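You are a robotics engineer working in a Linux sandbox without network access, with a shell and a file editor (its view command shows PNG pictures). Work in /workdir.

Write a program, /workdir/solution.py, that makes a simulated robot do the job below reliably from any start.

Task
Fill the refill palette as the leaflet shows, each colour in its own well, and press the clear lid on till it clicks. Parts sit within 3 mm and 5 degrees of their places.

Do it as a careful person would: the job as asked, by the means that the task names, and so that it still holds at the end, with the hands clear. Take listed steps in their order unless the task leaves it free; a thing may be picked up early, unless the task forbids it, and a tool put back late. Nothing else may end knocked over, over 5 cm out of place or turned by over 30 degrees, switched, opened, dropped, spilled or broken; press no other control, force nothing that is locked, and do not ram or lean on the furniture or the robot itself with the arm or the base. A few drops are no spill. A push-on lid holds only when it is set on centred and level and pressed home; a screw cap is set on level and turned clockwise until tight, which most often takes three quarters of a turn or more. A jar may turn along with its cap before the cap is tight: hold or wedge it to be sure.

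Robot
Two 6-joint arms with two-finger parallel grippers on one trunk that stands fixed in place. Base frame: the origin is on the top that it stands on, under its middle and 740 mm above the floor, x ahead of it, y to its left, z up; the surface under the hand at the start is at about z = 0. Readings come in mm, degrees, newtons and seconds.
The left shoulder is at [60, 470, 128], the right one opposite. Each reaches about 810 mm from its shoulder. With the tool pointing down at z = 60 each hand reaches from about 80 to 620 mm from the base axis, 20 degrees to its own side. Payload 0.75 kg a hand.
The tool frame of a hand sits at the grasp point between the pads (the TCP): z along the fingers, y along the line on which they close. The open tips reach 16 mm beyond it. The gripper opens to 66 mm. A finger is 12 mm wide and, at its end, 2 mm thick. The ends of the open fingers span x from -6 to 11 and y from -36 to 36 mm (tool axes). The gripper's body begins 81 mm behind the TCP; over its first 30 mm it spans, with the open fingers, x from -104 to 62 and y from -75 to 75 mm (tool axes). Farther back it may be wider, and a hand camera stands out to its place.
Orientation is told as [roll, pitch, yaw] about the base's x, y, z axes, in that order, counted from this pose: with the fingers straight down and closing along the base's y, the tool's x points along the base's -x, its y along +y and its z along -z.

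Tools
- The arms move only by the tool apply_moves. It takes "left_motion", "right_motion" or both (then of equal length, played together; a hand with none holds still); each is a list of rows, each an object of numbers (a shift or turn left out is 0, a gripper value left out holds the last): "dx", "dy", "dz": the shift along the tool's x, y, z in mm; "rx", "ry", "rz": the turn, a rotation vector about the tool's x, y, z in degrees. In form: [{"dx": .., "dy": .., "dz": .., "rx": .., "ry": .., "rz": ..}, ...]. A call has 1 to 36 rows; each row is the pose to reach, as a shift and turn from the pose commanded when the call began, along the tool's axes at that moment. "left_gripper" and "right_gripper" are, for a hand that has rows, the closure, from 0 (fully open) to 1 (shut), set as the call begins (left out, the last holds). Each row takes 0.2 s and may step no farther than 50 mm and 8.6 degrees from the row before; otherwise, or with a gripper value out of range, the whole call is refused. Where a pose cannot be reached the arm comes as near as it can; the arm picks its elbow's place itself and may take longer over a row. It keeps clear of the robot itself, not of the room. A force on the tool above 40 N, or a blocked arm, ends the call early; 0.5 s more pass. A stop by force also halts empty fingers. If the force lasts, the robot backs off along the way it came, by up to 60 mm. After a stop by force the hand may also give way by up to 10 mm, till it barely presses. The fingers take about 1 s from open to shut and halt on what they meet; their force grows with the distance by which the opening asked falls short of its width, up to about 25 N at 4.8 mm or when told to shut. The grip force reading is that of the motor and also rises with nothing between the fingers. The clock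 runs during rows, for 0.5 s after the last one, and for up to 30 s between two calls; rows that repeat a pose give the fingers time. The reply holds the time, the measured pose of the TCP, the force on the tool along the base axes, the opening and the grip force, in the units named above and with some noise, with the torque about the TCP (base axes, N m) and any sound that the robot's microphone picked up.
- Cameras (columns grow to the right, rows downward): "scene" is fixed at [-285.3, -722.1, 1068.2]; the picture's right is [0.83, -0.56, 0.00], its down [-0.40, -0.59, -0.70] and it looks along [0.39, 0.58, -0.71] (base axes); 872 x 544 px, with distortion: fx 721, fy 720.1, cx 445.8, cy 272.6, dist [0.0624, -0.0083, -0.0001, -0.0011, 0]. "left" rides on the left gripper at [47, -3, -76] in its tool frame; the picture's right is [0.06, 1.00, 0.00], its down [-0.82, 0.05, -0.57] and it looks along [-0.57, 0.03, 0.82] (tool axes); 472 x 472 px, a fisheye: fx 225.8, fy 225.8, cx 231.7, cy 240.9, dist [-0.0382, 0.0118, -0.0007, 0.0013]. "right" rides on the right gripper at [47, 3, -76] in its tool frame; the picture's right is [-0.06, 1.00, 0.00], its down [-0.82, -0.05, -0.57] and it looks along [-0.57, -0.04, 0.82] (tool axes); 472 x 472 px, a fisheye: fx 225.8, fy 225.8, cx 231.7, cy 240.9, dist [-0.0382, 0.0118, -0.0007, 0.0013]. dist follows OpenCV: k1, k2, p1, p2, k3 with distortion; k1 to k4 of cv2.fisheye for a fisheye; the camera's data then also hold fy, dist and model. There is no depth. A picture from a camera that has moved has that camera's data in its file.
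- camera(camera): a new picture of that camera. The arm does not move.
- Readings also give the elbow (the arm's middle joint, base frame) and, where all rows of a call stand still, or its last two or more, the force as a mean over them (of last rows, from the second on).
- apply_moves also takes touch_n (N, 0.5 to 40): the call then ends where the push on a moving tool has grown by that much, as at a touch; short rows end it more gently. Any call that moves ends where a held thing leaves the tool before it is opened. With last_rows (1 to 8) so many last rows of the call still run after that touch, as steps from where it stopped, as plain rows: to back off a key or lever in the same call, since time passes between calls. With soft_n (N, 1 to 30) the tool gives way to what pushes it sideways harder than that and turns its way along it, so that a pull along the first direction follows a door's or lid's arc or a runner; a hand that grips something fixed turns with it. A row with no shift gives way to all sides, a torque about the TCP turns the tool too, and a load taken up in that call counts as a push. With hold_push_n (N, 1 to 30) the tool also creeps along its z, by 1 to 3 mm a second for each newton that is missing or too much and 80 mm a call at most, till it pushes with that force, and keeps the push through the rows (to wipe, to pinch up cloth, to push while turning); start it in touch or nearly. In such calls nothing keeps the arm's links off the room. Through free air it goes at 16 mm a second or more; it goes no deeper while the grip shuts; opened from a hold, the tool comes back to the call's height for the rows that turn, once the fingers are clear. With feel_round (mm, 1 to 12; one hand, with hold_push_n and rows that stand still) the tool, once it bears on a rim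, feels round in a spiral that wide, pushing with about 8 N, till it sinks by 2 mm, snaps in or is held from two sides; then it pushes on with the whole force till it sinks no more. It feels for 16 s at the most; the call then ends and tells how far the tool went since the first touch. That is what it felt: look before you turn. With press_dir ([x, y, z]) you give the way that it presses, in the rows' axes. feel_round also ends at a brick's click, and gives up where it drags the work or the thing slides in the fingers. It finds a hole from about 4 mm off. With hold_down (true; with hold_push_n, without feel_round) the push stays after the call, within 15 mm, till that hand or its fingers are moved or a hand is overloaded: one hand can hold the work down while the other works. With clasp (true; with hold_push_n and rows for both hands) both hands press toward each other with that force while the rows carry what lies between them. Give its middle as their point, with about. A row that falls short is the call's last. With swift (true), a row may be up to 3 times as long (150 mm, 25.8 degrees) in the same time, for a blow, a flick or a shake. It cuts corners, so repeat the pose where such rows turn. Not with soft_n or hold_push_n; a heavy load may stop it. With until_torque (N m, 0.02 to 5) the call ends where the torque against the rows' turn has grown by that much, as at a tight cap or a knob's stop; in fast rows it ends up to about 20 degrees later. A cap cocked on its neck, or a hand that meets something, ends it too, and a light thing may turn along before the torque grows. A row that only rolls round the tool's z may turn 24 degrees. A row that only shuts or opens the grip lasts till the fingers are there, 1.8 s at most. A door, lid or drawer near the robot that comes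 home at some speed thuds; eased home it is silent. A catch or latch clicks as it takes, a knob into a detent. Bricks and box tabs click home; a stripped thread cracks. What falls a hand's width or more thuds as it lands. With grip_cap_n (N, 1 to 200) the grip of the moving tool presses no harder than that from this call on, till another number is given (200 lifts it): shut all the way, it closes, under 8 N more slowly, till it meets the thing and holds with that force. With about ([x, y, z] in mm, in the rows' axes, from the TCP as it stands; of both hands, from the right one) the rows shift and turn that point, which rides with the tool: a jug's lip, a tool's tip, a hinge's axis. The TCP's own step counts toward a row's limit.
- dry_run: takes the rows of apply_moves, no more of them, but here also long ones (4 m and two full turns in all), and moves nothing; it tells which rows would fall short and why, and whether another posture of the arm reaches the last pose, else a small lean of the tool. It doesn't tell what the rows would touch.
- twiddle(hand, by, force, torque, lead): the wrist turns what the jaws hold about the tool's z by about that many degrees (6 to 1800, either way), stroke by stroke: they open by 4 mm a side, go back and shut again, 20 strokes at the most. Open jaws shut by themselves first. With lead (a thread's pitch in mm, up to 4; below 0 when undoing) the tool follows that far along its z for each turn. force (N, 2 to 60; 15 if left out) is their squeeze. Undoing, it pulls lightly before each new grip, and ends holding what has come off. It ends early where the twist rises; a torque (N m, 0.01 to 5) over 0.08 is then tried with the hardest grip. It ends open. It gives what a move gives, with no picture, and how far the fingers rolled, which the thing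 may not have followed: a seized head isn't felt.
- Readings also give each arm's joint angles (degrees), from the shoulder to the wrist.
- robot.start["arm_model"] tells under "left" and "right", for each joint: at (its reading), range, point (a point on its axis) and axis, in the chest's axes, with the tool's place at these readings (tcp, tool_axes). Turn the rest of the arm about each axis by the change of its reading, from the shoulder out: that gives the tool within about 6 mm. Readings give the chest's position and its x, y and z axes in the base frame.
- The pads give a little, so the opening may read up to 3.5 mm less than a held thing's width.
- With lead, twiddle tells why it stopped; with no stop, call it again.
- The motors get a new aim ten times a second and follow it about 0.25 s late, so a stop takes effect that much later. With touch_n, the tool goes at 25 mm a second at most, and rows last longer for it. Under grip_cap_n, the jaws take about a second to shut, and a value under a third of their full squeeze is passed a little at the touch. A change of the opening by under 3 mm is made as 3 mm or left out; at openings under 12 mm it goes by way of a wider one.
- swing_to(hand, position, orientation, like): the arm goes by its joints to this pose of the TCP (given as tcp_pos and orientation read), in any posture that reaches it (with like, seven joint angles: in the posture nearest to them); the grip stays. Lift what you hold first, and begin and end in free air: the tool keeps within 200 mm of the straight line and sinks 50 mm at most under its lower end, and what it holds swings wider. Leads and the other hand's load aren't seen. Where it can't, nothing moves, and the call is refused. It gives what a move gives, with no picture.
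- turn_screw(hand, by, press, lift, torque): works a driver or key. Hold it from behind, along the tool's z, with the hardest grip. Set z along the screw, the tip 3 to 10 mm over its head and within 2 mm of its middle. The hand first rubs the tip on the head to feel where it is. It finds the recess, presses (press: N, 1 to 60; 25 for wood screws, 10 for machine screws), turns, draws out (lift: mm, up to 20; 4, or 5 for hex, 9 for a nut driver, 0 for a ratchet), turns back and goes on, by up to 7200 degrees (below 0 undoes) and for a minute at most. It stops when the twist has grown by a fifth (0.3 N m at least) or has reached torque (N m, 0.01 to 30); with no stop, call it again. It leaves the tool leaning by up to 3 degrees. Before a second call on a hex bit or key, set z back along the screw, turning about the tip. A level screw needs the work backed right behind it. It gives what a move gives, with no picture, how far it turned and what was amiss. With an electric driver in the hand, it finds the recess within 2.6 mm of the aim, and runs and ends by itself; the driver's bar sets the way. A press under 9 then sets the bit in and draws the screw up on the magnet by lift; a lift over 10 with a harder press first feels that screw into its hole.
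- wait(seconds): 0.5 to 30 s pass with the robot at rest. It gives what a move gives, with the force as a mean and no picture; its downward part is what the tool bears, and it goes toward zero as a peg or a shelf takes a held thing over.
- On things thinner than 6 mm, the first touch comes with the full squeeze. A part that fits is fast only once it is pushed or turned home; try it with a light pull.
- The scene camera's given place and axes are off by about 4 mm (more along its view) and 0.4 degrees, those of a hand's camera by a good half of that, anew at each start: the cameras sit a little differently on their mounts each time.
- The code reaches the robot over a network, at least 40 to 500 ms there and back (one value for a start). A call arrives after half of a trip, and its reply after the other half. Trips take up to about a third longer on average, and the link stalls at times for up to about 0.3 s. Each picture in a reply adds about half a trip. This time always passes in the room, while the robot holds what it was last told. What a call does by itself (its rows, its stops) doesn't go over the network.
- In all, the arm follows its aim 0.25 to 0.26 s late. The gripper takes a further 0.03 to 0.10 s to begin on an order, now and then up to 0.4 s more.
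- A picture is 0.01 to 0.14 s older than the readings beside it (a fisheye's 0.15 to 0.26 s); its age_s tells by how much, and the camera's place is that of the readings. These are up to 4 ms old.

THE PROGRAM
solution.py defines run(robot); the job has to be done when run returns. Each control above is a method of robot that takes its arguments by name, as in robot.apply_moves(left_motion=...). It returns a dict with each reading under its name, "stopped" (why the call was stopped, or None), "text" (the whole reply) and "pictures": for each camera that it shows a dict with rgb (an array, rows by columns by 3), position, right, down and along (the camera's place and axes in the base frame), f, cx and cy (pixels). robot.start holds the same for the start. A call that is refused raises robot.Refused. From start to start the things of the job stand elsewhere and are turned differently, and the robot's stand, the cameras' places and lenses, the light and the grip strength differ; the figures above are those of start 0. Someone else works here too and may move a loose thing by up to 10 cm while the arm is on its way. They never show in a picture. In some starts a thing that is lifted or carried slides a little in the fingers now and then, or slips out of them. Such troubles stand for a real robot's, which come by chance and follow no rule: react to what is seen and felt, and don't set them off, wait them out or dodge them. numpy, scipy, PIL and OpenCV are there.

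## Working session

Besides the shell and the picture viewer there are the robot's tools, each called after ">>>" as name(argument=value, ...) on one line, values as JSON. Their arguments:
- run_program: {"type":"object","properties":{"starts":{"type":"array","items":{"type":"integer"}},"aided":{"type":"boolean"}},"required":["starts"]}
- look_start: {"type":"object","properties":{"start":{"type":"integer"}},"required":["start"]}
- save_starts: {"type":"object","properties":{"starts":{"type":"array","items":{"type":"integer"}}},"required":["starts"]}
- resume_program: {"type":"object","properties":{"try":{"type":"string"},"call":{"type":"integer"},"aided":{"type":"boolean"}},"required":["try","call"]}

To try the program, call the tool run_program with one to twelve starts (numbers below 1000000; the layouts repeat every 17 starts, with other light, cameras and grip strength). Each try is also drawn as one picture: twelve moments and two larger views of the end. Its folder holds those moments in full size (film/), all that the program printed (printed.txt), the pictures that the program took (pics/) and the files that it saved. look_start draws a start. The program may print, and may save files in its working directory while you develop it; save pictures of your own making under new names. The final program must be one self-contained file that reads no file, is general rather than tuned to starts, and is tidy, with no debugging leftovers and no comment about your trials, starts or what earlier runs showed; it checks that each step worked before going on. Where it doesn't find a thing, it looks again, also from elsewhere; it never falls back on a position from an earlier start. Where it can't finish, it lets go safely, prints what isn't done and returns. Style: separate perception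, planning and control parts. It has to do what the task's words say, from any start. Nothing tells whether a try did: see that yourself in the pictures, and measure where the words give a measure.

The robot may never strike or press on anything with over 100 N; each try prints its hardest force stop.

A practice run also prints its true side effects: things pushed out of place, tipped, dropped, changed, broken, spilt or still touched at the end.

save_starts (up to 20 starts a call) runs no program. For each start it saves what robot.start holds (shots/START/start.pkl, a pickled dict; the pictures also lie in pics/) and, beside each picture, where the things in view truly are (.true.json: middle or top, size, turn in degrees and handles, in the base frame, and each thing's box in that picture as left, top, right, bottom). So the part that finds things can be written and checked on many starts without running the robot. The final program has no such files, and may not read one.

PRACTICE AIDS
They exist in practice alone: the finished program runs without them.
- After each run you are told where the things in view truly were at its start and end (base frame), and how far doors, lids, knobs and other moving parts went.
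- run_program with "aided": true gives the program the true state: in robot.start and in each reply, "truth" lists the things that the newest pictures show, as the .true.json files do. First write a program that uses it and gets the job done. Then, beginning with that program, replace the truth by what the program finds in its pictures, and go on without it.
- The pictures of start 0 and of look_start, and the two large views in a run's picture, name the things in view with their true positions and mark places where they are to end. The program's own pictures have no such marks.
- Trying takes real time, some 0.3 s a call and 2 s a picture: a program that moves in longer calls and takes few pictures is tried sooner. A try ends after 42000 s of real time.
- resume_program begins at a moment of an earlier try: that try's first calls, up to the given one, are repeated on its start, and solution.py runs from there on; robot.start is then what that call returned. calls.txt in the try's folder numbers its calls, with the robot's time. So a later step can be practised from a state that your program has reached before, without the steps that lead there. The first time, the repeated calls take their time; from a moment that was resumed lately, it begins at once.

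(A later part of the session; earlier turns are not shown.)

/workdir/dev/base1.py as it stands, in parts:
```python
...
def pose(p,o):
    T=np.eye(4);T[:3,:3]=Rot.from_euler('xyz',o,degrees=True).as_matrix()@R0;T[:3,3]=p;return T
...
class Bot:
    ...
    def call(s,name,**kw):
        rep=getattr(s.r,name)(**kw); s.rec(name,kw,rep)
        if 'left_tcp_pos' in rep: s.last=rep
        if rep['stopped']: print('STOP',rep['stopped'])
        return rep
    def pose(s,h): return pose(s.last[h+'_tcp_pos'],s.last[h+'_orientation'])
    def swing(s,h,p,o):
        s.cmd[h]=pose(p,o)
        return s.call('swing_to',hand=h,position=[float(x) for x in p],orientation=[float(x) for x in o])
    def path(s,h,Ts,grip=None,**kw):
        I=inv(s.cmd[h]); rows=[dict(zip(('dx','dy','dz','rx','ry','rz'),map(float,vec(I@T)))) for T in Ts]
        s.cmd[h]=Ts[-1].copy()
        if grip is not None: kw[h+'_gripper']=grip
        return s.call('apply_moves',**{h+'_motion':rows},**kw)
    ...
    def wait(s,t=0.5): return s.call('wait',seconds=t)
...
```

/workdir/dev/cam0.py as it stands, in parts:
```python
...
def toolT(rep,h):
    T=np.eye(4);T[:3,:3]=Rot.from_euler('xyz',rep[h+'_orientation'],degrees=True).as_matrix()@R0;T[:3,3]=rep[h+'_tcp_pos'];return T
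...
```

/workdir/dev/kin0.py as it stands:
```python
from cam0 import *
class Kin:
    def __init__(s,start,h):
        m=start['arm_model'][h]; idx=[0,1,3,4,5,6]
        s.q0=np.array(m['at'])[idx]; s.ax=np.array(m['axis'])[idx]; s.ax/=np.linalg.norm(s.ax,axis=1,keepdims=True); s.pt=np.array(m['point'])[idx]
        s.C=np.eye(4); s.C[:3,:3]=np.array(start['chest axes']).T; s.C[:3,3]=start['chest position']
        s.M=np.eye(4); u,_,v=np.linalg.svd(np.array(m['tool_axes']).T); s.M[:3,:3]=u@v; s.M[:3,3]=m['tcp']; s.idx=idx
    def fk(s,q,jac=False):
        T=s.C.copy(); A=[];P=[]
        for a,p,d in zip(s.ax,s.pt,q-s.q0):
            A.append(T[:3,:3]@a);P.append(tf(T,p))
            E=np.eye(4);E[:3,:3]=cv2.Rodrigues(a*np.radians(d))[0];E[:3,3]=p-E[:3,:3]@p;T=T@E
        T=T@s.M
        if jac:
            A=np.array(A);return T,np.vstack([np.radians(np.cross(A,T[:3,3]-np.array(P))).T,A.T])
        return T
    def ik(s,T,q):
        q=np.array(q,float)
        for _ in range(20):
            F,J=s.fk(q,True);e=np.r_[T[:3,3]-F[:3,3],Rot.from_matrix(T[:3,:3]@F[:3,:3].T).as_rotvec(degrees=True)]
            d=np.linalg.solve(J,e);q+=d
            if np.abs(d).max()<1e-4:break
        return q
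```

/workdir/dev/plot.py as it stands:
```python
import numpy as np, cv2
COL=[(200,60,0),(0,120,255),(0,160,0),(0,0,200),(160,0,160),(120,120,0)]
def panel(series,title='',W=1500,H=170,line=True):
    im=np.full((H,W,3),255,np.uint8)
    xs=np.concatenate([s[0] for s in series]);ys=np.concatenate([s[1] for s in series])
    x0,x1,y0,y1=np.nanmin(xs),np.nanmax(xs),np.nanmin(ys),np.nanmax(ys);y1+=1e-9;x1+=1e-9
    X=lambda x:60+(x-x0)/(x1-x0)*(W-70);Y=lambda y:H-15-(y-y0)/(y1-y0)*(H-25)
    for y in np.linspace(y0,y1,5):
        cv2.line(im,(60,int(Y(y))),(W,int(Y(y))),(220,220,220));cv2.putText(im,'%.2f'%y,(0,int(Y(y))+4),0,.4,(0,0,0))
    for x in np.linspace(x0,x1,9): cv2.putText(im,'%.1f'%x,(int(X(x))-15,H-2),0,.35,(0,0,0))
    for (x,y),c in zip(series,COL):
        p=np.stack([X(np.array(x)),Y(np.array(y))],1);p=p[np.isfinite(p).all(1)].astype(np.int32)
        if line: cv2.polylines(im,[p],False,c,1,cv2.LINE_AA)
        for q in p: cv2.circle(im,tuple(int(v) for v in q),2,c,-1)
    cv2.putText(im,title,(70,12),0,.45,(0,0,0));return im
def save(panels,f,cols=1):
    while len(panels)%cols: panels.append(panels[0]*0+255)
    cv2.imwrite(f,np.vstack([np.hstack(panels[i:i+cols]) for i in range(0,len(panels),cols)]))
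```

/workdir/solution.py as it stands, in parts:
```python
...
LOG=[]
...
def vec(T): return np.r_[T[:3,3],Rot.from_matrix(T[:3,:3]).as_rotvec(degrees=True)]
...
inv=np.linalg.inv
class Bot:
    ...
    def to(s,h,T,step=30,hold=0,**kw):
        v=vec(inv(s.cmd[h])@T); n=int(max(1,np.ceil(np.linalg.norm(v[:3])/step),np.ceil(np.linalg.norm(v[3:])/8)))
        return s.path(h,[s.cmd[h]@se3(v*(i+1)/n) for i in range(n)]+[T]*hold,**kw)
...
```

>>> run_program(starts=[1,4])

```text
start 1: the program crashed; ended at 651 s after 481 calls; force stops 0; side effects: none; picture: runs/005_start1/film.png
truly, at the start (base frame, mm): refill palette middle [252.0, 33.0, 7.0], turned -76.0 degrees; cream eyeshadow refill middle [66.0, 191.0, 6.0], turned 16.0 degrees; gold eyeshadow refill middle [283.0, 217.0, 10.0], turned -94.0 degrees; brown eyeshadow refill middle [293.0, 361.0, 10.0], turned -94.0 degrees; teal eyeshadow refill middle [83.0, 315.0, 6.0], turned -10.0 degrees; purple eyeshadow refill middle [239.0, 364.0, 10.0], turned -94.0 degrees; black eyeshadow refill middle [289.0, 313.0, 10.0], turned -94.0 degrees; pink blusher refill middle [344.0, 245.0, 10.0], turned -90.0 degrees; orange blusher refill middle [349.0, 325.0, 10.0], turned -99.0 degrees; double-ended brush middle [121.0, -162.0, 6.0], turned 6.0 degrees; mini lip gloss middle [208.0, -226.0, 10.0], turned -3.0 degrees; clear palette lid middle [310.0, -210.0, 28.0], turned -90.0 degrees; palette leaflet middle [520.0, 62.0, 133.0], turned -88.0 degrees; lid tray middle [280.0, -210.0, 13.0], turned -90.0 degrees; green eyeshadow refill middle [236.0, 317.0, 10.0], turned -94.0 degrees; refill tray middle [290.0, 289.0, 7.0], turned -94.0 degrees
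truly, at the end (base frame, mm): refill palette middle [252.0, 33.0, 7.0], turned -76.0 degrees; cream eyeshadow refill middle [66.0, 191.0, 6.0], turned 16.0 degrees; gold eyeshadow refill middle [283.0, 217.0, 10.0], turned -94.0 degrees; brown eyeshadow refill middle [293.0, 361.0, 10.0], turned -94.0 degrees; teal eyeshadow refill middle [83.0, 315.0, 6.0], turned -10.0 degrees; purple eyeshadow refill middle [239.0, 364.0, 10.0], turned -94.0 degrees; black eyeshadow refill middle [289.0, 313.0, 10.0], turned -94.0 degrees; pink blusher refill middle [344.0, 245.0, 10.0], turned -90.0 degrees; orange blusher refill middle [349.0, 325.0, 10.0], turned -99.0 degrees; double-ended brush middle [121.0, -162.0, 6.0], turned 6.0 degrees; mini lip gloss middle [208.0, -226.0, 10.0], turned -3.0 degrees; clear palette lid middle [310.0, -210.0, 28.0], turned -90.0 degrees; green eyeshadow refill middle [236.0, 317.0, 10.0], turned -94.0 degrees; refill tray middle [290.0, 289.0, 7.0], turned -94.0 degrees; blue eyeshadow refill middle [286.0, 265.0, 10.0], turned -94.0 degrees; lid tray middle [280.0, -210.0, 13.0], turned -90.0 degrees
Traceback (most recent call last):
  File "solution.py", line 86, in run
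    b.path(h,[K.fk(q+a*d) for a in np.repeat(A,2)]+[K.fk(q)]); LOG[-1][2]['tag']=('dither',h)
    ~~~~~~^^^^^^^^^^^^^^^^^^^^^^^^^^^^^^^^^^^^^^^^^^^^^^^^^^^
  File "solution.py", line 31, in path
    return s.call('apply_moves',**{h+'_motion':rows},**kw)
           ~~~~~~^^^^^^^^^^^^^^^^^^^^^^^^^^^^^^^^^^^^^^^^^
  File "solution.py", line 19, in call
    rep=getattr(s.r,name)(**kw); s.rec(name,kw,rep)
Refused: row 1 steps farther than a row can; nothing moved

start 4: the program crashed; ended at 652 s after 481 calls; force stops 0; side effects: none; picture: runs/005_start4/film.png
truly, at the start (base frame, mm): refill palette middle [246.0, 44.0, 7.0], turned -72.0 degrees; cream eyeshadow refill middle [62.0, 234.0, 6.0], turned 43.0 degrees; gold eyeshadow refill middle [283.0, 213.0, 10.0], turned -90.0 degrees; brown eyeshadow refill middle [283.0, 357.0, 10.0], turned -90.0 degrees; teal eyeshadow refill middle [144.0, 201.0, 6.0], turned -66.0 degrees; purple eyeshadow refill middle [229.0, 357.0, 10.0], turned -90.0 degrees; black eyeshadow refill middle [283.0, 309.0, 10.0], turned -90.0 degrees; pink blusher refill middle [342.0, 245.0, 10.0], turned -86.0 degrees; orange blusher refill middle [342.0, 325.0, 10.0], turned -95.0 degrees; double-ended brush middle [92.0, -181.0, 6.0], turned -97.0 degrees; mini lip gloss middle [215.0, -270.0, 10.0], turned -84.0 degrees; clear palette lid middle [316.0, -210.0, 28.0], turned -89.0 degrees; lit mirror middle [475.0, -542.0, 105.0], turned -90.0 degrees; blue plug middle [350.0, -536.0, 5.0], turned -90.0 degrees; purple pyjama top middle [528.0, -353.0, 44.0], its own corners (two of the hem, then the upper outer ends) [[622.0, -345.0, 4.0], [518.0, -371.0, 2.0], [609.0, -224.0, 12.0], [597.0, -412.0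, 1.0]], the middle of its top edge [418.0, -321.0, 4.0], 12% lying open; blue plug middle [349.0, -604.0, 5.0], turned -90.0 degrees
truly, at the end (base frame, mm): refill palette middle [246.0, 44.0, 7.0], turned -72.0 degrees; cream eyeshadow refill middle [62.0, 234.0, 6.0], turned 43.0 degrees; gold eyeshadow refill middle [283.0, 213.0, 10.0], turned -90.0 degrees; brown eyeshadow refill middle [283.0, 357.0, 10.0], turned -90.0 degrees; teal eyeshadow refill middle [144.0, 201.0, 6.0], turned -66.0 degrees; purple eyeshadow refill middle [229.0, 357.0, 10.0], turned -90.0 degrees; black eyeshadow refill middle [283.0, 309.0, 10.0], turned -90.0 degrees; pink blusher refill middle [342.0, 245.0, 10.0], turned -86.0 degrees; orange blusher refill middle [342.0, 325.0, 10.0], turned -95.0 degrees; double-ended brush middle [92.0, -181.0, 6.0], turned -97.0 degrees; mini lip gloss middle [215.0, -270.0, 10.0], turned -84.0 degrees; clear palette lid middle [316.0, -210.0, 28.0], turned -89.0 degrees; green eyeshadow refill middle [229.0, 309.0, 10.0], turned -90.0 degrees; refill tray middle [285.0, 285.0, 7.0], turned -90.0 degrees; blue eyeshadow refill middle [283.0, 261.0, 10.0], turned -90.0 degrees; lid tray middle [286.0, -211.0, 13.0], turned -89.0 degrees
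Traceback (most recent call last):
  File "solution.py", line 86, in run
    b.path(h,[K.fk(q+a*d) for a in np.repeat(A,2)]+[K.fk(q)]); LOG[-1][2]['tag']=('dither',h)
    ~~~~~~^^^^^^^^^^^^^^^^^^^^^^^^^^^^^^^^^^^^^^^^^^^^^^^^^^^
  File "solution.py", line 31, in path
    return s.call('apply_moves',**{h+'_motion':rows},**kw)
           ~~~~~~^^^^^^^^^^^^^^^^^^^^^^^^^^^^^^^^^^^^^^^^^
  File "solution.py", line 19, in call
    rep=getattr(s.r,name)(**kw); s.rec(name,kw,rep)
Refused: row 1 steps farther than a row can; nothing moved
```

```bash
cd /workdir/dev; cat > t7.py <<'EOF'
from kin0 import *
import plot,sys
np.set_printoptions(precision=2,suppress=True,linewidth=200)
ps={}
for run in ('005_start1','005_start4'):
  L=pickle.load(open(f'../runs/{run}/log.pkl','rb'))
  for h in ('left','right'):
    K=Kin(L[0][2],h)
    Q=lambda r:K.ik(toolT(r,h),np.array(r[h+'_joint angles'])[K.idx]); C=lambda r:K.ik(r['cmd'][h],np.array(r[h+'_joint angles'])[K.idx])
    S=[];P=[];Dd=[]
    for i,(n,kw,r) in enumerate(L):
        t=r.get('tag')
        if not t or t[1]!=h: continue
        q0=Q(L[i-1][2])
        if t[0]=='step': S.append([C(r)-q0,Q(r)-q0,Q(L[i+1][2])-q0])
        if t[0]=='pulse': P.append([C(r)+t[2]-q0,Q(r)-q0,Q(r)])
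        if t[0]=='dither': Dd.append(np.r_[Q(r)-C(r),toolT(r,h)[:3,3]-r['cmd'][h][:3,3]])
    S=np.array(S);P=np.array(P)
    print(run,h,'q first/last',P[0,2],P[-1,2],'time/call',L[20][2]['time_s']-L[18][2]['time_s'])
    if Dd: print('dither mean',np.mean(Dd,0),'sd',np.std(Dd,0))
    ps[run,h]=[plot.panel([(S[:,0,j],S[:,1,j]),(S[:,0,j],S[:,2,j]),(P[:,0,j],P[:,1,j])],f'{run} {h} J{j+1}',W=470,H=260,line=False) for j in range(6)]
plot.save([ps[k][j] for j in range(6) for k in ps],'../tmp/a.png',4)
EOF
python3 t7.py
```

```text
005_start1 left q first/last [66.63 26.31 81.48  0.54 74.64 21.23] [64.2  28.48 81.06  1.02 73.46 19.63] time/call 1.8999999999999986
dither mean [ -0.05   0.95   0.58   0.01  -0.17  -0.05  -0.8    2.7  -10.81] sd [0.15 0.19 0.3  0.07 0.23 0.18 1.18 0.92 1.7 ]
005_start1 right q first/last [68.58 42.09 54.44  0.7  84.29 23.86] [67.66 42.53 55.09 -0.09 83.97 22.51] time/call 1.8999999999999986
dither mean [ -0.04   1.06   0.67  -0.02  -0.15  -0.09  -0.57  -2.86 -13.48] sd [0.13 0.34 0.37 0.06 0.22 0.16 1.21 0.95 3.09]
005_start4 left q first/last [66.88 26.8  80.2   0.5  75.56 21.69] [66.74 28.88 78.96 -0.39 76.43 21.24] time/call 1.8000000000000007
dither mean [ -0.01   1.15   0.4   -0.06  -0.06   0.01  -0.74   2.39 -11.62] sd [0.07 0.1  0.16 0.08 0.09 0.13 0.51 0.68 1.12]
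005_start4 right q first/last [68.74 41.68 53.43  0.37 85.22 24.36] [69.49 41.49 58.91 -1.03 82.43 24.67] time/call 1.8000000000000007
dither mean [  0.03   1.06   0.77  -0.04  -0.25   0.09  -1.19  -2.73 -13.95] sd [0.05 0.14 0.24 0.07 0.19 0.11 0.48 0.67 1.72]
```

View /workdir/tmp/a.png

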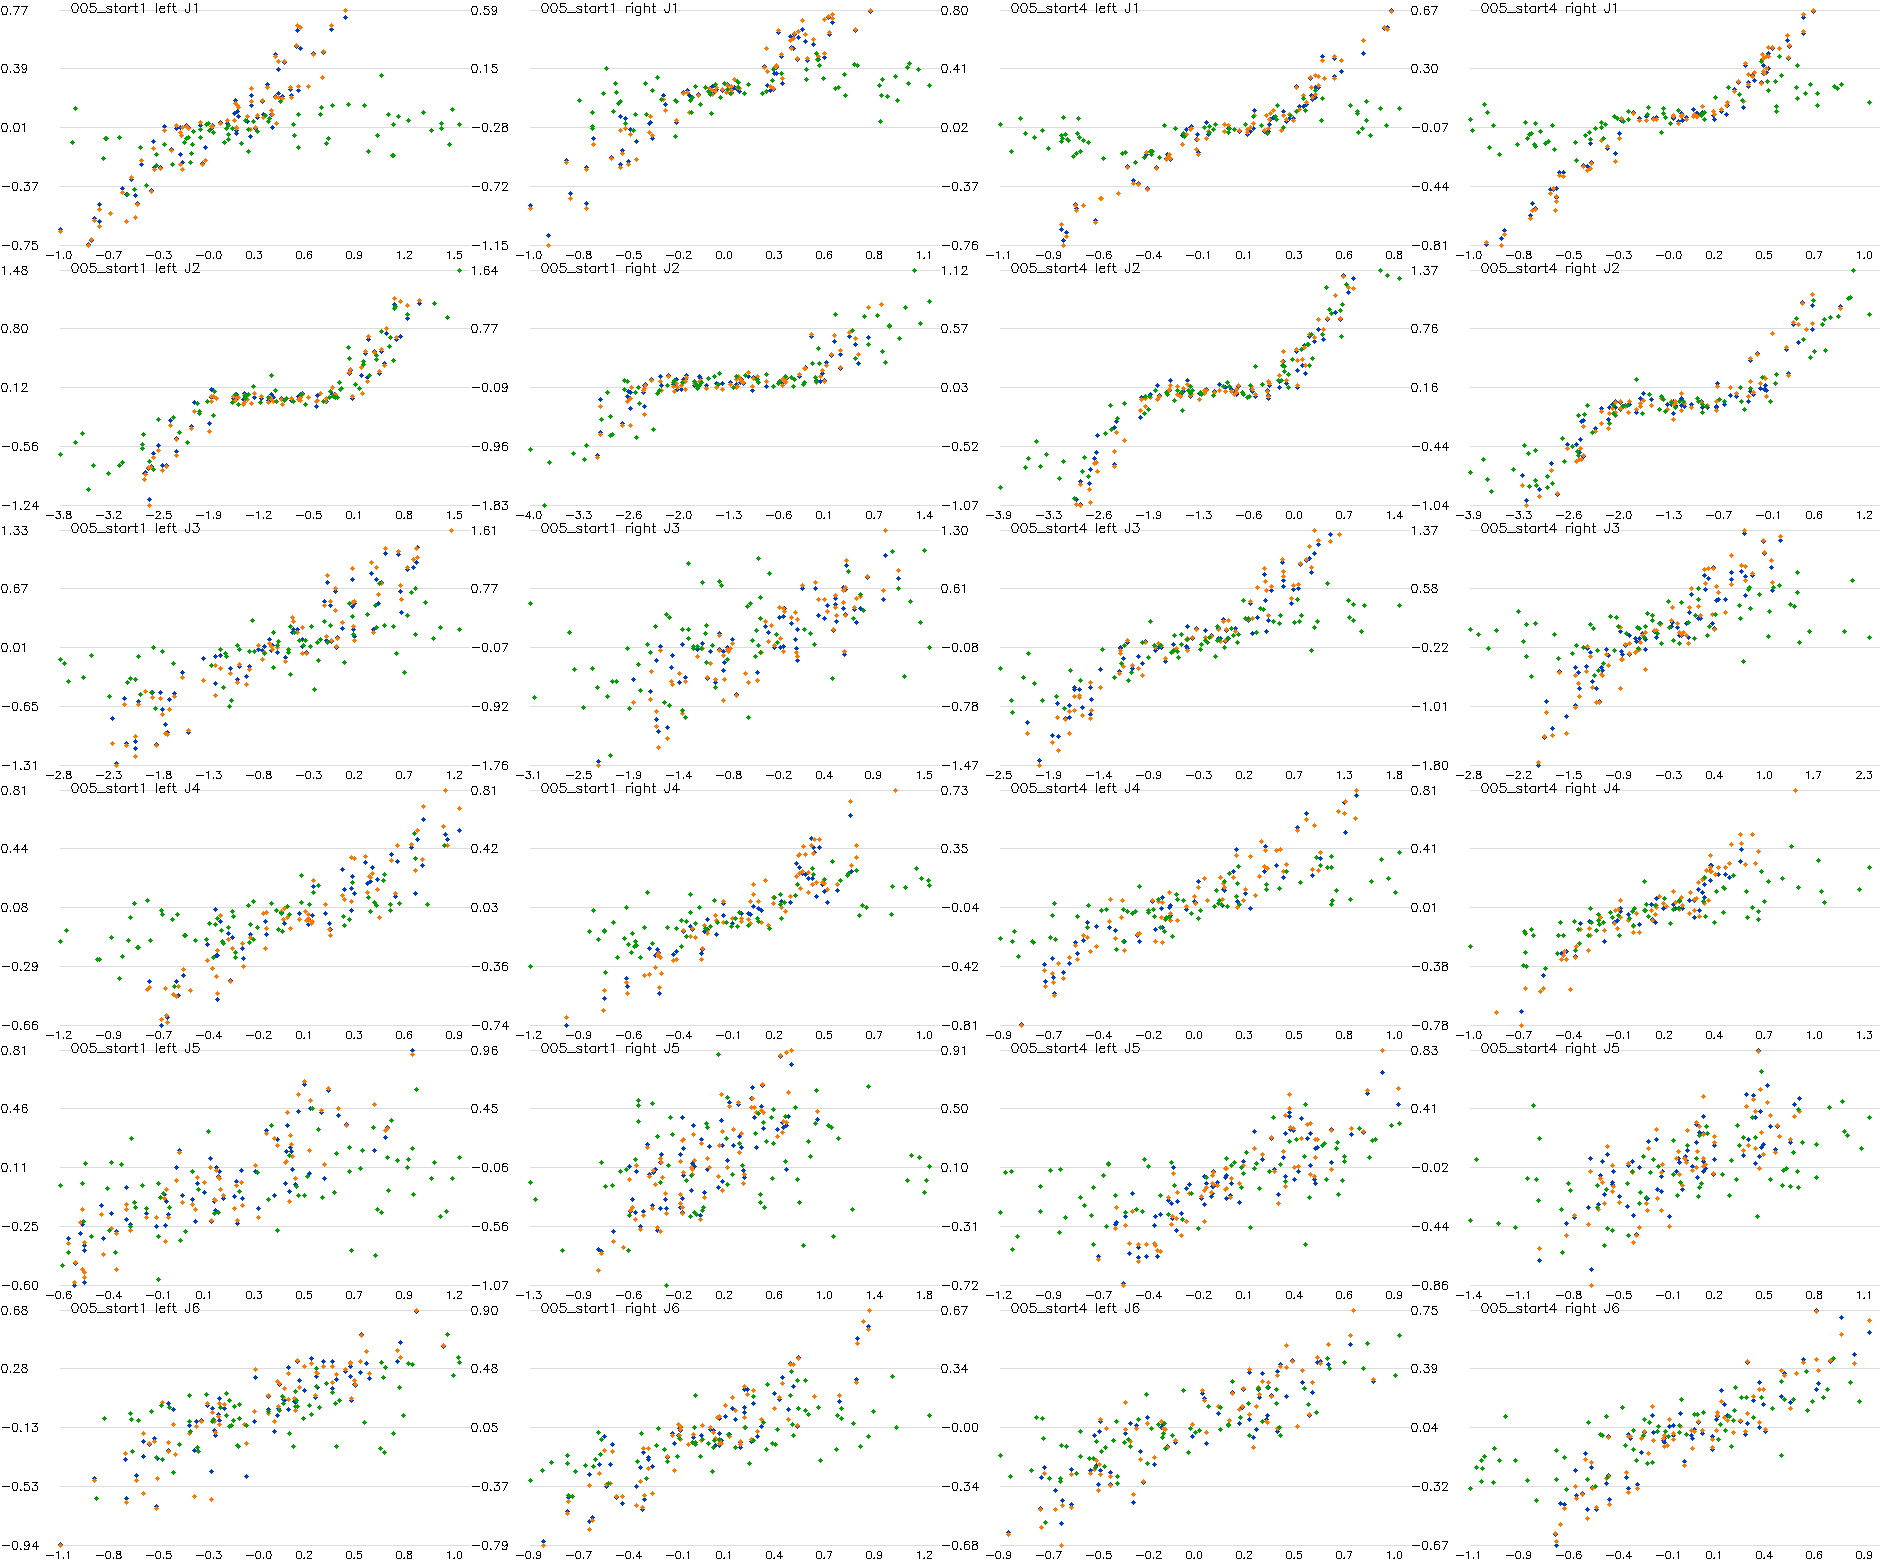

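```bash
cd /workdir/dev; cat base1.py > head1.py; cat >> head1.py <<'EOF'
import cv2
def tf(T,P): return np.asarray(P,float)@T[:3,:3].T+T[:3,3]
EOF
tail -n +2 kin0.py >> head1.py; cat head1.py > ../solution.py;  cat >> ../solution.py <<'EOF'
def run(robot):
    b=Bot(robot); rng=np.random.default_rng(0)
    try:
        for h,p,yaw in (('right',[252,33,90],45),):
            K=Kin(robot.start,h)
            Q=lambda: K.ik(b.pose(h),np.array(b.last[h+'_joint angles'])[K.idx])
            b.swing(h,p,[0,0,yaw]); b.wait()
            print(b.call('dry_run',right_motion=[dict(dx=0.3),dict(dx=400),dict(dz=-900)])['text'])
            q0=Q(); mid=np.array([0,-1.1,-.7,0,.15,0]); d=np.array([.3,.9,.6,.3,.3,.3])
            qc=q0+mid
            for j in range(5):
                for s in [1]*10+[-1]*20+[1]*10+[0]*3:
                    qc[j]+=s*d[j]*.25
                    b.path(h,[K.fk(qc)])
            for i in range(10): b.wait(1)
    finally:
        b.save()
EOF
cat > t8.py <<'EOF'
from kin0 import *
import plot,sys
L=pickle.load(open(sys.argv[1]+'/log.pkl','rb'));h=sys.argv[2];K=Kin(L[0][2],h);D=[]
for i,(n,kw,r) in enumerate(L):
    if n not in ('apply_moves','wait') or i<int(sys.argv[3]) or (len(sys.argv)>4 and i>int(sys.argv[4])): continue
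    qr=np.array(r[h+'_joint angles'])[K.idx];T=toolT(r,h)
    D.append(np.r_[i,K.ik(T,qr),K.ik(r['cmd'][h],qr),T[:3,3],r['cmd'][h][:3,3],r[h+'_force'],qr])
D=np.array(D)
plot.save([plot.panel([(D[:,0],D[:,1+j]),(D[:,0],D[:,7+j]),(D[:,0],D[:,22+j])],'J%d'%(j+1),W=1800) for j in range(6)]+[plot.panel([(D[:,0],D[:,13+j]),(D[:,0],D[:,16+j])],'xyz'[j],W=1800) for j in range(3)],'../tmp/a.png')
EOF
```

```text
(no output)
```

>>> run_program(starts=[1], aided=true)

```text
start 1: the program ran to its end; ended at 185 s after 228 calls; force stops 0; side effects: none; picture: runs/006_start1/film.png
truly, at the start (base frame, mm): refill palette middle [252.0, 33.0, 7.0], turned -76.0 degrees; cream eyeshadow refill middle [66.0, 191.0, 6.0], turned 16.0 degrees; gold eyeshadow refill middle [283.0, 217.0, 10.0], turned -94.0 degrees; brown eyeshadow refill middle [293.0, 361.0, 10.0], turned -94.0 degrees; teal eyeshadow refill middle [83.0, 315.0, 6.0], turned -10.0 degrees; purple eyeshadow refill middle [239.0, 364.0, 10.0], turned -94.0 degrees; black eyeshadow refill middle [289.0, 313.0, 10.0], turned -94.0 degrees; pink blusher refill middle [344.0, 245.0, 10.0], turned -90.0 degrees; orange blusher refill middle [349.0, 325.0, 10.0], turned -99.0 degrees; double-ended brush middle [121.0, -162.0, 6.0], turned 6.0 degrees; mini lip gloss middle [208.0, -226.0, 10.0], turned -3.0 degrees; clear palette lid middle [310.0, -210.0, 28.0], turned -90.0 degrees; palette leaflet middle [520.0, 62.0, 133.0], turned -88.0 degrees; lid tray middle [280.0, -210.0, 13.0], turned -90.0 degrees; green eyeshadow refill middle [236.0, 317.0, 10.0], turned -94.0 degrees; refill tray middle [290.0, 289.0, 7.0], turned -94.0 degrees
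truly, at the end (base frame, mm): refill palette middle [252.0, 33.0, 7.0], turned -76.0 degrees; cream eyeshadow refill middle [66.0, 191.0, 6.0], turned 16.0 degrees; gold eyeshadow refill middle [283.0, 217.0, 10.0], turned -94.0 degrees; brown eyeshadow refill middle [293.0, 361.0, 10.0], turned -94.0 degrees; teal eyeshadow refill middle [83.0, 315.0, 6.0], turned -10.0 degrees; purple eyeshadow refill middle [239.0, 364.0, 10.0], turned -94.0 degrees; black eyeshadow refill middle [289.0, 313.0, 10.0], turned -94.0 degrees; pink blusher refill middle [344.0, 245.0, 10.0], turned -90.0 degrees; orange blusher refill middle [349.0, 325.0, 10.0], turned -99.0 degrees; double-ended brush middle [121.0, -162.0, 6.0], turned 6.0 degrees; mini lip gloss middle [208.0, -226.0, 10.0], turned -3.0 degrees; clear palette lid middle [310.0, -210.0, 28.0], turned -90.0 degrees; blue eyeshadow refill middle [286.0, 265.0, 10.0], turned -94.0 degrees; lid tray middle [280.0, -210.0, 13.0], turned -90.0 degrees; palette leaflet middle [520.0, 62.0, 133.0], turned -88.0 degrees; refill tray middle [290.0, 289.0, 7.0], turned -94.0 degrees
right hand would fall short: row 3 (row 3: joint 5 at its end (1 is at the shoulder); short by 649.0 mm and 0.0 degrees; no clear posture reaches the last pose from here)
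```

```bash
cd /workdir/dev; python3 t8.py ../runs/006_start1 right 2
```

```text
(no output)
```

View /workdir/tmp/a.png

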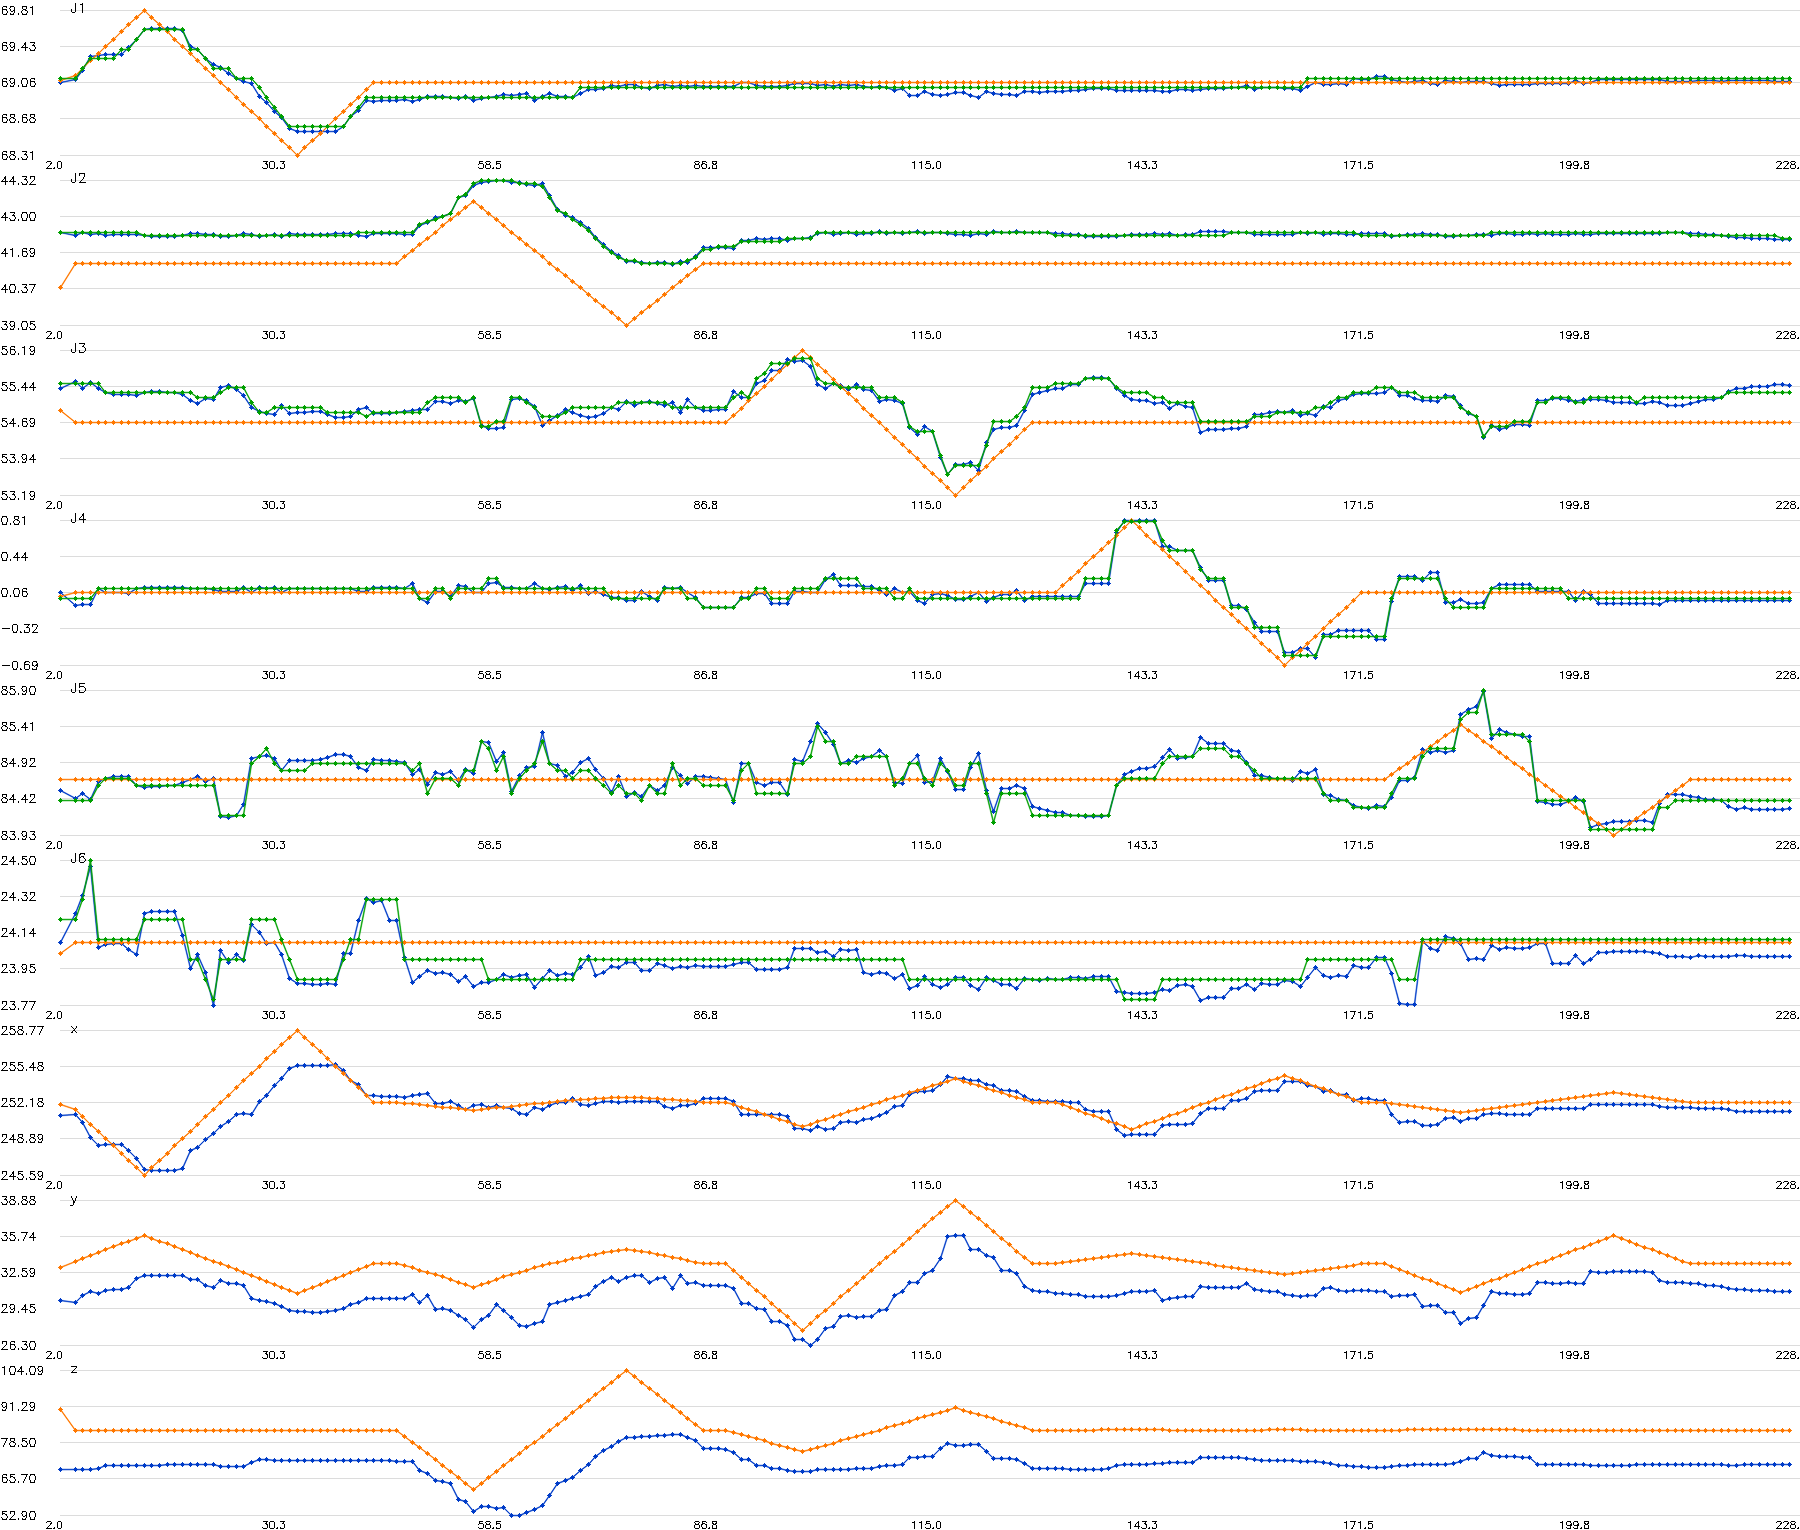

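```bash
cd /workdir/dev; cat head1.py > ../solution.py;  cat >> ../solution.py <<'EOF'
def run(robot):
    b=Bot(robot); rng=np.random.default_rng(0); out=[]
    try:
        for h,p,yaw in (('right',[252,33,70],45),):
            K=Kin(robot.start,h)
            Q=lambda: K.ik(b.pose(h),np.array(b.last[h+'_joint angles'])[K.idx])
            b.swing(h,p,[0,0,yaw]); b.wait()
            mid=np.array([0,-1.1,-.5,0,.1,0]); d=np.array([.22,.8,.4,.2,.2,.2])
            for trial in range(32):
                mode='CJDS'[trial%4]
                G=pose(np.array(p)+rng.uniform(-15,15,3)*[1,1,0],[0,0,yaw])
                qg=K.ik(G,Q()); sag=K.fk(qg+mid)[:3,3]-G[:3,3]
                T=G.copy();T[:3,3]+=sag+[0,0,35]; b.to(h,T)
                T=G.copy();T[:3,3]+=sag+[0,0,4]; b.to(h,T,step=10)
                rad=G[:3,3]-[60,-470,0];rad[2]=0;r=np.linalg.norm(rad);rad/=r
                B=np.array([[-rad[1],rad[0],0],rad,[0,0,1]])
                hs=[];
                for it in range(16):
                    hz=[4,4,4,4,4,4,4,4,3,2,1,0,-1,-2,-3,-3][it]
                    M=b.pose(h); e=G[:3,3]+[0,0,hz]-M[:3,3]; hs.append(B@(M[:3,3]-G[:3,3]))
                    if mode=='S':
                        T=b.cmd[h].copy();T[:3,3]+=e*[.7,.7,.8];b.to(h,T)
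                    if mode=='C':
                        eb=B@e; o=B@(b.cmd[h][:3,3]-M[:3,3]-sag); dd=np.array([np.radians(.22)*r,1.2,6])
                        for k in range(3):
                            if abs(eb[k])>(0.25,0.25,.8)[k]:
                                s=np.sign(eb[k]); o[k]=s*max(s*o[k]+0.7*abs(eb[k]),0.6*dd[k]+0.7*abs(eb[k]))
                        T=b.cmd[h].copy();T[:3,3]=M[:3,3]+sag+B.T@o;b.to(h,T)
                    if mode=='J':
                        q=Q();T=G.copy();T[2,3]+=hz;eq=K.ik(T,q)-q;o=K.ik(b.cmd[h],q)-q-mid
                        for k in range(6):
                            if abs(eq[k])>(.03,.1,.07,.15,.15,.3)[k]:
                                s=np.sign(eq[k]); o[k]=s*max(s*o[k]+0.7*abs(eq[k]),0.6*d[k]+0.7*abs(eq[k]))
                        b.to(h,K.fk(q+mid+o))
                    if mode=='D':
                        T=b.cmd[h].copy();T[:3,3]+=e*[.7,.7,.8]
                        Ts=[]
                        for a in (1,-1,.7,-.7,.4,-.4,0):
                            U=T.copy();U[:3,3]+=B.T@(a*np.array([2.5,2.5,0]));Ts.append(U)
                        b.path(h,Ts)
                hs.append(B@(b.pose(h)[:3,3]-G[:3,3]));out.append((mode,np.array(hs)))
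            for m in 'SCJD':
                H=np.array([x for k,x in out if k==m]);hz=np.array([4,4,4,4,4,4,4,4,4,3,2,1,0,-1,-2,-3,-3])
                for k in range(3): print(m,'trz'[k],np.round(np.sqrt(((H[:,:,k]-(hz if k==2 else 0))**2).mean(0)),1).tolist())
    finally:
        LOG.append(('out',{},out)); b.save()
EOF
```

```text
(no output)
```

>>> run_program(starts=[1,8], aided=true)

```text
start 1: the program ran to its end; ended at 630 s after 578 calls; force stops 0; side effects: none; picture: runs/007_start1/film.png
truly, at the start (base frame, mm): refill palette middle [252.0, 33.0, 7.0], turned -76.0 degrees; cream eyeshadow refill middle [66.0, 191.0, 6.0], turned 16.0 degrees; gold eyeshadow refill middle [283.0, 217.0, 10.0], turned -94.0 degrees; brown eyeshadow refill middle [293.0, 361.0, 10.0], turned -94.0 degrees; teal eyeshadow refill middle [83.0, 315.0, 6.0], turned -10.0 degrees; purple eyeshadow refill middle [239.0, 364.0, 10.0], turned -94.0 degrees; black eyeshadow refill middle [289.0, 313.0, 10.0], turned -94.0 degrees; pink blusher refill middle [344.0, 245.0, 10.0], turned -90.0 degrees; orange blusher refill middle [349.0, 325.0, 10.0], turned -99.0 degrees; double-ended brush middle [121.0, -162.0, 6.0], turned 6.0 degrees; mini lip gloss middle [208.0, -226.0, 10.0], turned -3.0 degrees; clear palette lid middle [310.0, -210.0, 28.0], turned -90.0 degrees; palette leaflet middle [520.0, 62.0, 133.0], turned -88.0 degrees; lid tray middle [280.0, -210.0, 13.0], turned -90.0 degrees; green eyeshadow refill middle [236.0, 317.0, 10.0], turned -94.0 degrees; refill tray middle [290.0, 289.0, 7.0], turned -94.0 degrees
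truly, at the end (base frame, mm): refill palette middle [252.0, 33.0, 7.0], turned -76.0 degrees; cream eyeshadow refill middle [66.0, 191.0, 6.0], turned 16.0 degrees; gold eyeshadow refill middle [283.0, 217.0, 10.0], turned -94.0 degrees; brown eyeshadow refill middle [293.0, 361.0, 10.0], turned -94.0 degrees; teal eyeshadow refill middle [83.0, 315.0, 6.0], turned -10.0 degrees; purple eyeshadow refill middle [239.0, 364.0, 10.0], turned -94.0 degrees; black eyeshadow refill middle [289.0, 313.0, 10.0], turned -94.0 degrees; pink blusher refill middle [344.0, 245.0, 10.0], turned -90.0 degrees; orange blusher refill middle [349.0, 325.0, 10.0], turned -99.0 degrees; double-ended brush middle [121.0, -162.0, 6.0], turned 6.0 degrees; mini lip gloss middle [208.0, -226.0, 10.0], turned -3.0 degrees; clear palette lid middle [310.0, -210.0, 28.0], turned -90.0 degrees; blue eyeshadow refill middle [286.0, 265.0, 10.0], turned -94.0 degrees; palette leaflet middle [520.0, 62.0, 133.0], turned -88.0 degrees; refill tray middle [290.0, 289.0, 7.0], turned -94.0 degrees; lid tray middle [280.0, -210.0, 13.0], turned -90.0 degrees
S t [0.8, 0.8, 0.4, 0.4, 0.3, 0.4, 0.6, 0.7, 0.6, 0.4, 0.3, 0.2, 0.2, 0.2, 0.3, 0.3, 0.3]
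S r [0.8, 0.9, 0.7, 1.1, 0.7, 0.9, 1.2, 1.2, 0.9, 0.9, 1.3, 1.0, 0.9, 0.9, 0.9, 0.7, 1.7]
S z [6.6, 2.2, 2.7, 2.0, 2.4, 2.3, 1.7, 1.9, 2.8, 1.9, 2.0, 2.4, 2.3, 1.6, 2.0, 3.0, 2.7]
C t [1.2, 0.8, 0.6, 0.3, 0.3, 0.6, 0.5, 0.5, 0.6, 0.6, 0.5, 0.4, 0.4, 0.2, 0.3, 0.6, 0.5]
C r [1.2, 0.9, 0.8, 0.8, 0.8, 1.5, 1.1, 1.4, 1.0, 1.4, 0.9, 1.0, 1.1, 0.8, 1.3, 1.0, 0.8]
C z [6.7, 2.4, 3.2, 2.2, 3.6, 3.1, 3.8, 3.2, 2.3, 2.2, 2.6, 1.9, 2.8, 2.0, 1.2, 2.5, 1.6]
J t [1.4, 0.8, 0.6, 0.6, 0.6, 0.3, 0.4, 0.4, 0.4, 0.8, 0.7, 0.4, 0.2, 0.3, 0.5, 0.8, 0.9]
J r [1.0, 0.8, 0.7, 0.7, 0.6, 1.0, 0.8, 1.0, 1.0, 0.9, 0.6, 0.9, 0.6, 1.2, 1.2, 1.3, 1.0]
J z [7.1, 4.9, 2.5, 1.0, 1.2, 1.6, 1.2, 1.8, 1.7, 2.3, 1.7, 1.6, 1.1, 1.2, 2.4, 2.0, 1.9]
D t [1.0, 0.5, 0.9, 0.5, 0.5, 0.6, 0.5, 0.6, 0.5, 0.4, 0.6, 0.5, 0.3, 0.5, 0.5, 0.7, 0.7]
D r [0.9, 1.6, 1.0, 0.9, 0.8, 0.6, 0.6, 0.9, 1.2, 1.1, 0.8, 0.7, 0.8, 0.7, 0.5, 0.6, 1.0]
D z [6.3, 4.2, 3.3, 2.6, 2.0, 2.1, 1.5, 2.3, 2.9, 3.6, 3.0, 1.8, 1.6, 2.5, 1.9, 1.2, 2.7]

start 8: the program ran to its end; ended at 795 s after 578 calls; force stops 0; side effects: none; picture: runs/007_start8/film.png
truly, at the start (base frame, mm): refill palette middle [287.0, 23.0, 7.0], turned -87.0 degrees; cream eyeshadow refill middle [99.0, 304.0, 6.0], turned 121.0 degrees; gold eyeshadow refill middle [283.0, 213.0, 10.0], turned -90.0 degrees; brown eyeshadow refill middle [283.0, 357.0, 10.0], turned -90.0 degrees; teal eyeshadow refill middle [87.0, 203.0, 6.0], turned 135.0 degrees; purple eyeshadow refill middle [229.0, 357.0, 10.0], turned -90.0 degrees; black eyeshadow refill middle [283.0, 309.0, 10.0], turned -90.0 degrees; pink blusher refill middle [342.0, 245.0, 10.0], turned -86.0 degrees; orange blusher refill middle [342.0, 325.0, 10.0], turned -95.0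 degrees; double-ended brush middle [102.0, -183.0, 6.0], turned 116.0 degrees; mini lip gloss middle [182.0, -66.0, 6.0], turned -83.0 degrees; clear palette lid middle [315.0, -220.0, 28.0], turned -88.0 degrees; palette leaflet middle [515.0, 60.0, 133.0], turned -90.0 degrees; blue eyeshadow refill middle [283.0, 261.0, 10.0], turned -90.0 degrees; refill tray middle [285.0, 285.0, 7.0], turned -90.0 degrees; green eyeshadow refill middle [229.0, 309.0, 10.0], turned -90.0 degrees
truly, at the end (base frame, mm): refill palette middle [287.0, 23.0, 7.0], turned -87.0 degrees; cream eyeshadow refill middle [99.0, 304.0, 6.0], turned 121.0 degrees; gold eyeshadow refill middle [283.0, 213.0, 10.0], turned -90.0 degrees; brown eyeshadow refill middle [283.0, 357.0, 10.0], turned -90.0 degrees; teal eyeshadow refill middle [87.0, 203.0, 6.0], turned 135.0 degrees; purple eyeshadow refill middle [229.0, 357.0, 10.0], turned -90.0 degrees; black eyeshadow refill middle [283.0, 309.0, 10.0], turned -90.0 degrees; pink blusher refill middle [342.0, 245.0, 10.0], turned -86.0 degrees; orange blusher refill middle [342.0, 325.0, 10.0], turned -95.0 degrees; double-ended brush middle [102.0, -183.0, 6.0], turned 116.0 degrees; mini lip gloss middle [182.0, -66.0, 6.0], turned -83.0 degrees; clear palette lid middle [315.0, -220.0, 28.0], turned -88.0 degrees; blue eyeshadow refill middle [283.0, 261.0, 10.0], turned -90.0 degrees; palette leaflet middle [515.0, 60.0, 133.0], turned -90.0 degrees; refill tray middle [285.0, 285.0, 7.0], turned -90.0 degrees; lid tray middle [285.0, -221.0, 13.0], turned -88.0 degrees
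S t [1.3, 0.7, 0.5, 0.4, 0.5, 0.5, 0.6, 0.6, 0.6, 0.6, 0.5, 0.5, 0.4, 0.3, 0.3, 0.3, 0.3]
S r [1.5, 0.7, 0.9, 1.4, 1.1, 1.6, 1.2, 0.9, 1.0, 0.9, 0.8, 0.9, 1.1, 0.7, 1.1, 1.3, 0.8]
S z [6.1, 2.5, 2.5, 2.6, 2.9, 3.4, 2.3, 2.0, 1.6, 2.1, 1.6, 1.8, 1.8, 2.4, 3.0, 2.4, 2.1]
C t [1.0, 0.4, 0.4, 0.5, 0.4, 0.4, 0.1, 0.2, 0.2, 0.3, 0.4, 0.4, 0.5, 0.4, 0.3, 0.5, 0.5]
C r [1.3, 0.5, 0.4, 0.9, 1.4, 1.1, 1.6, 1.2, 1.3, 1.8, 0.9, 1.6, 1.2, 1.1, 0.6, 0.8, 0.7]
C z [6.7, 2.1, 2.7, 2.1, 3.3, 3.4, 2.5, 3.0, 3.5, 3.1, 3.3, 2.7, 1.2, 1.9, 2.4, 1.8, 1.4]
J t [0.9, 0.5, 0.5, 0.4, 0.4, 0.3, 0.6, 0.6, 0.6, 0.5, 0.7, 0.4, 0.4, 0.8, 0.6, 0.6, 0.5]
J r [1.5, 0.7, 0.6, 0.8, 0.6, 0.6, 0.9, 0.7, 0.8, 0.8, 0.6, 0.8, 0.9, 1.0, 0.7, 0.9, 1.0]
J z [7.3, 4.8, 2.3, 1.1, 0.6, 0.8, 1.3, 0.9, 1.0, 1.8, 1.2, 1.3, 1.2, 1.1, 1.3, 1.3, 1.1]
D t [0.8, 0.4, 0.3, 0.3, 0.3, 0.4, 0.7, 0.4, 0.3, 0.3, 0.2, 0.3, 0.3, 0.3, 0.2, 0.3, 0.3]
D r [1.4, 1.4, 0.6, 0.6, 0.9, 0.3, 0.4, 0.5, 0.6, 0.3, 0.4, 0.5, 0.6, 0.4, 0.9, 0.5, 0.7]
D z [6.1, 4.7, 1.1, 2.3, 2.4, 1.2, 1.1, 1.3, 1.8, 0.8, 1.0, 1.6, 1.6, 1.7, 2.0, 1.6, 1.1]
```

```bash
cd /workdir/dev; cat head1.py > ../solution.py;  cat >> ../solution.py <<'EOF'
def run(robot):
    b=Bot(robot); out={}
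    try:
        h,p,yaw='right',[252,33,90],45
        b.swing(h,p,[0,0,yaw]); b.wait()
        G=pose(p,[0,0,yaw])
        def trial(T):
            Ts=[]
            for k in (1,1,.75,.5,.25,0,0):
                U=T.copy();U[:3,3]+=np.array([8,-8,24])*k;Ts.append(U)
            b.path(h,Ts); return vec(b.pose(h)@inv(G))[3:].tolist()+(b.pose(h)[:3,3]-G[:3,3]).tolist()
        out['rep']=[trial(G) for i in range(20)]
        for ax in range(3):
            o=[]
            for i in range(40):
                T=G.copy();T[ax,3]+=i*.25;o.append(trial(T))
            out['xyz'[ax]]=o
        out['yaw']=[trial(pose(p,[0,0,yaw+.05*i])) for i in range(40)]
    finally:
        LOG.append(('out',{},out)); b.save()
EOF
cat > t9.py <<'EOF'
import pickle,sys,plot,numpy as np
out=pickle.load(open(sys.argv[1]+'/log.pkl','rb'))[-1][2];ps=[]
for k,v in out.items():
    v=np.array(v);x=np.arange(len(v))
    ps+=[plot.panel([(x,v[:,3+j]-v[0,3+j]) for j in range(3)],k+' xyz',W=900,H=260),plot.panel([(x,v[:,j]-v[0,j]) for j in range(3)],k+' rot',W=900,H=260)]
plot.save(ps,'../tmp/a.png',2)
EOF
```

```text
(no output)
```

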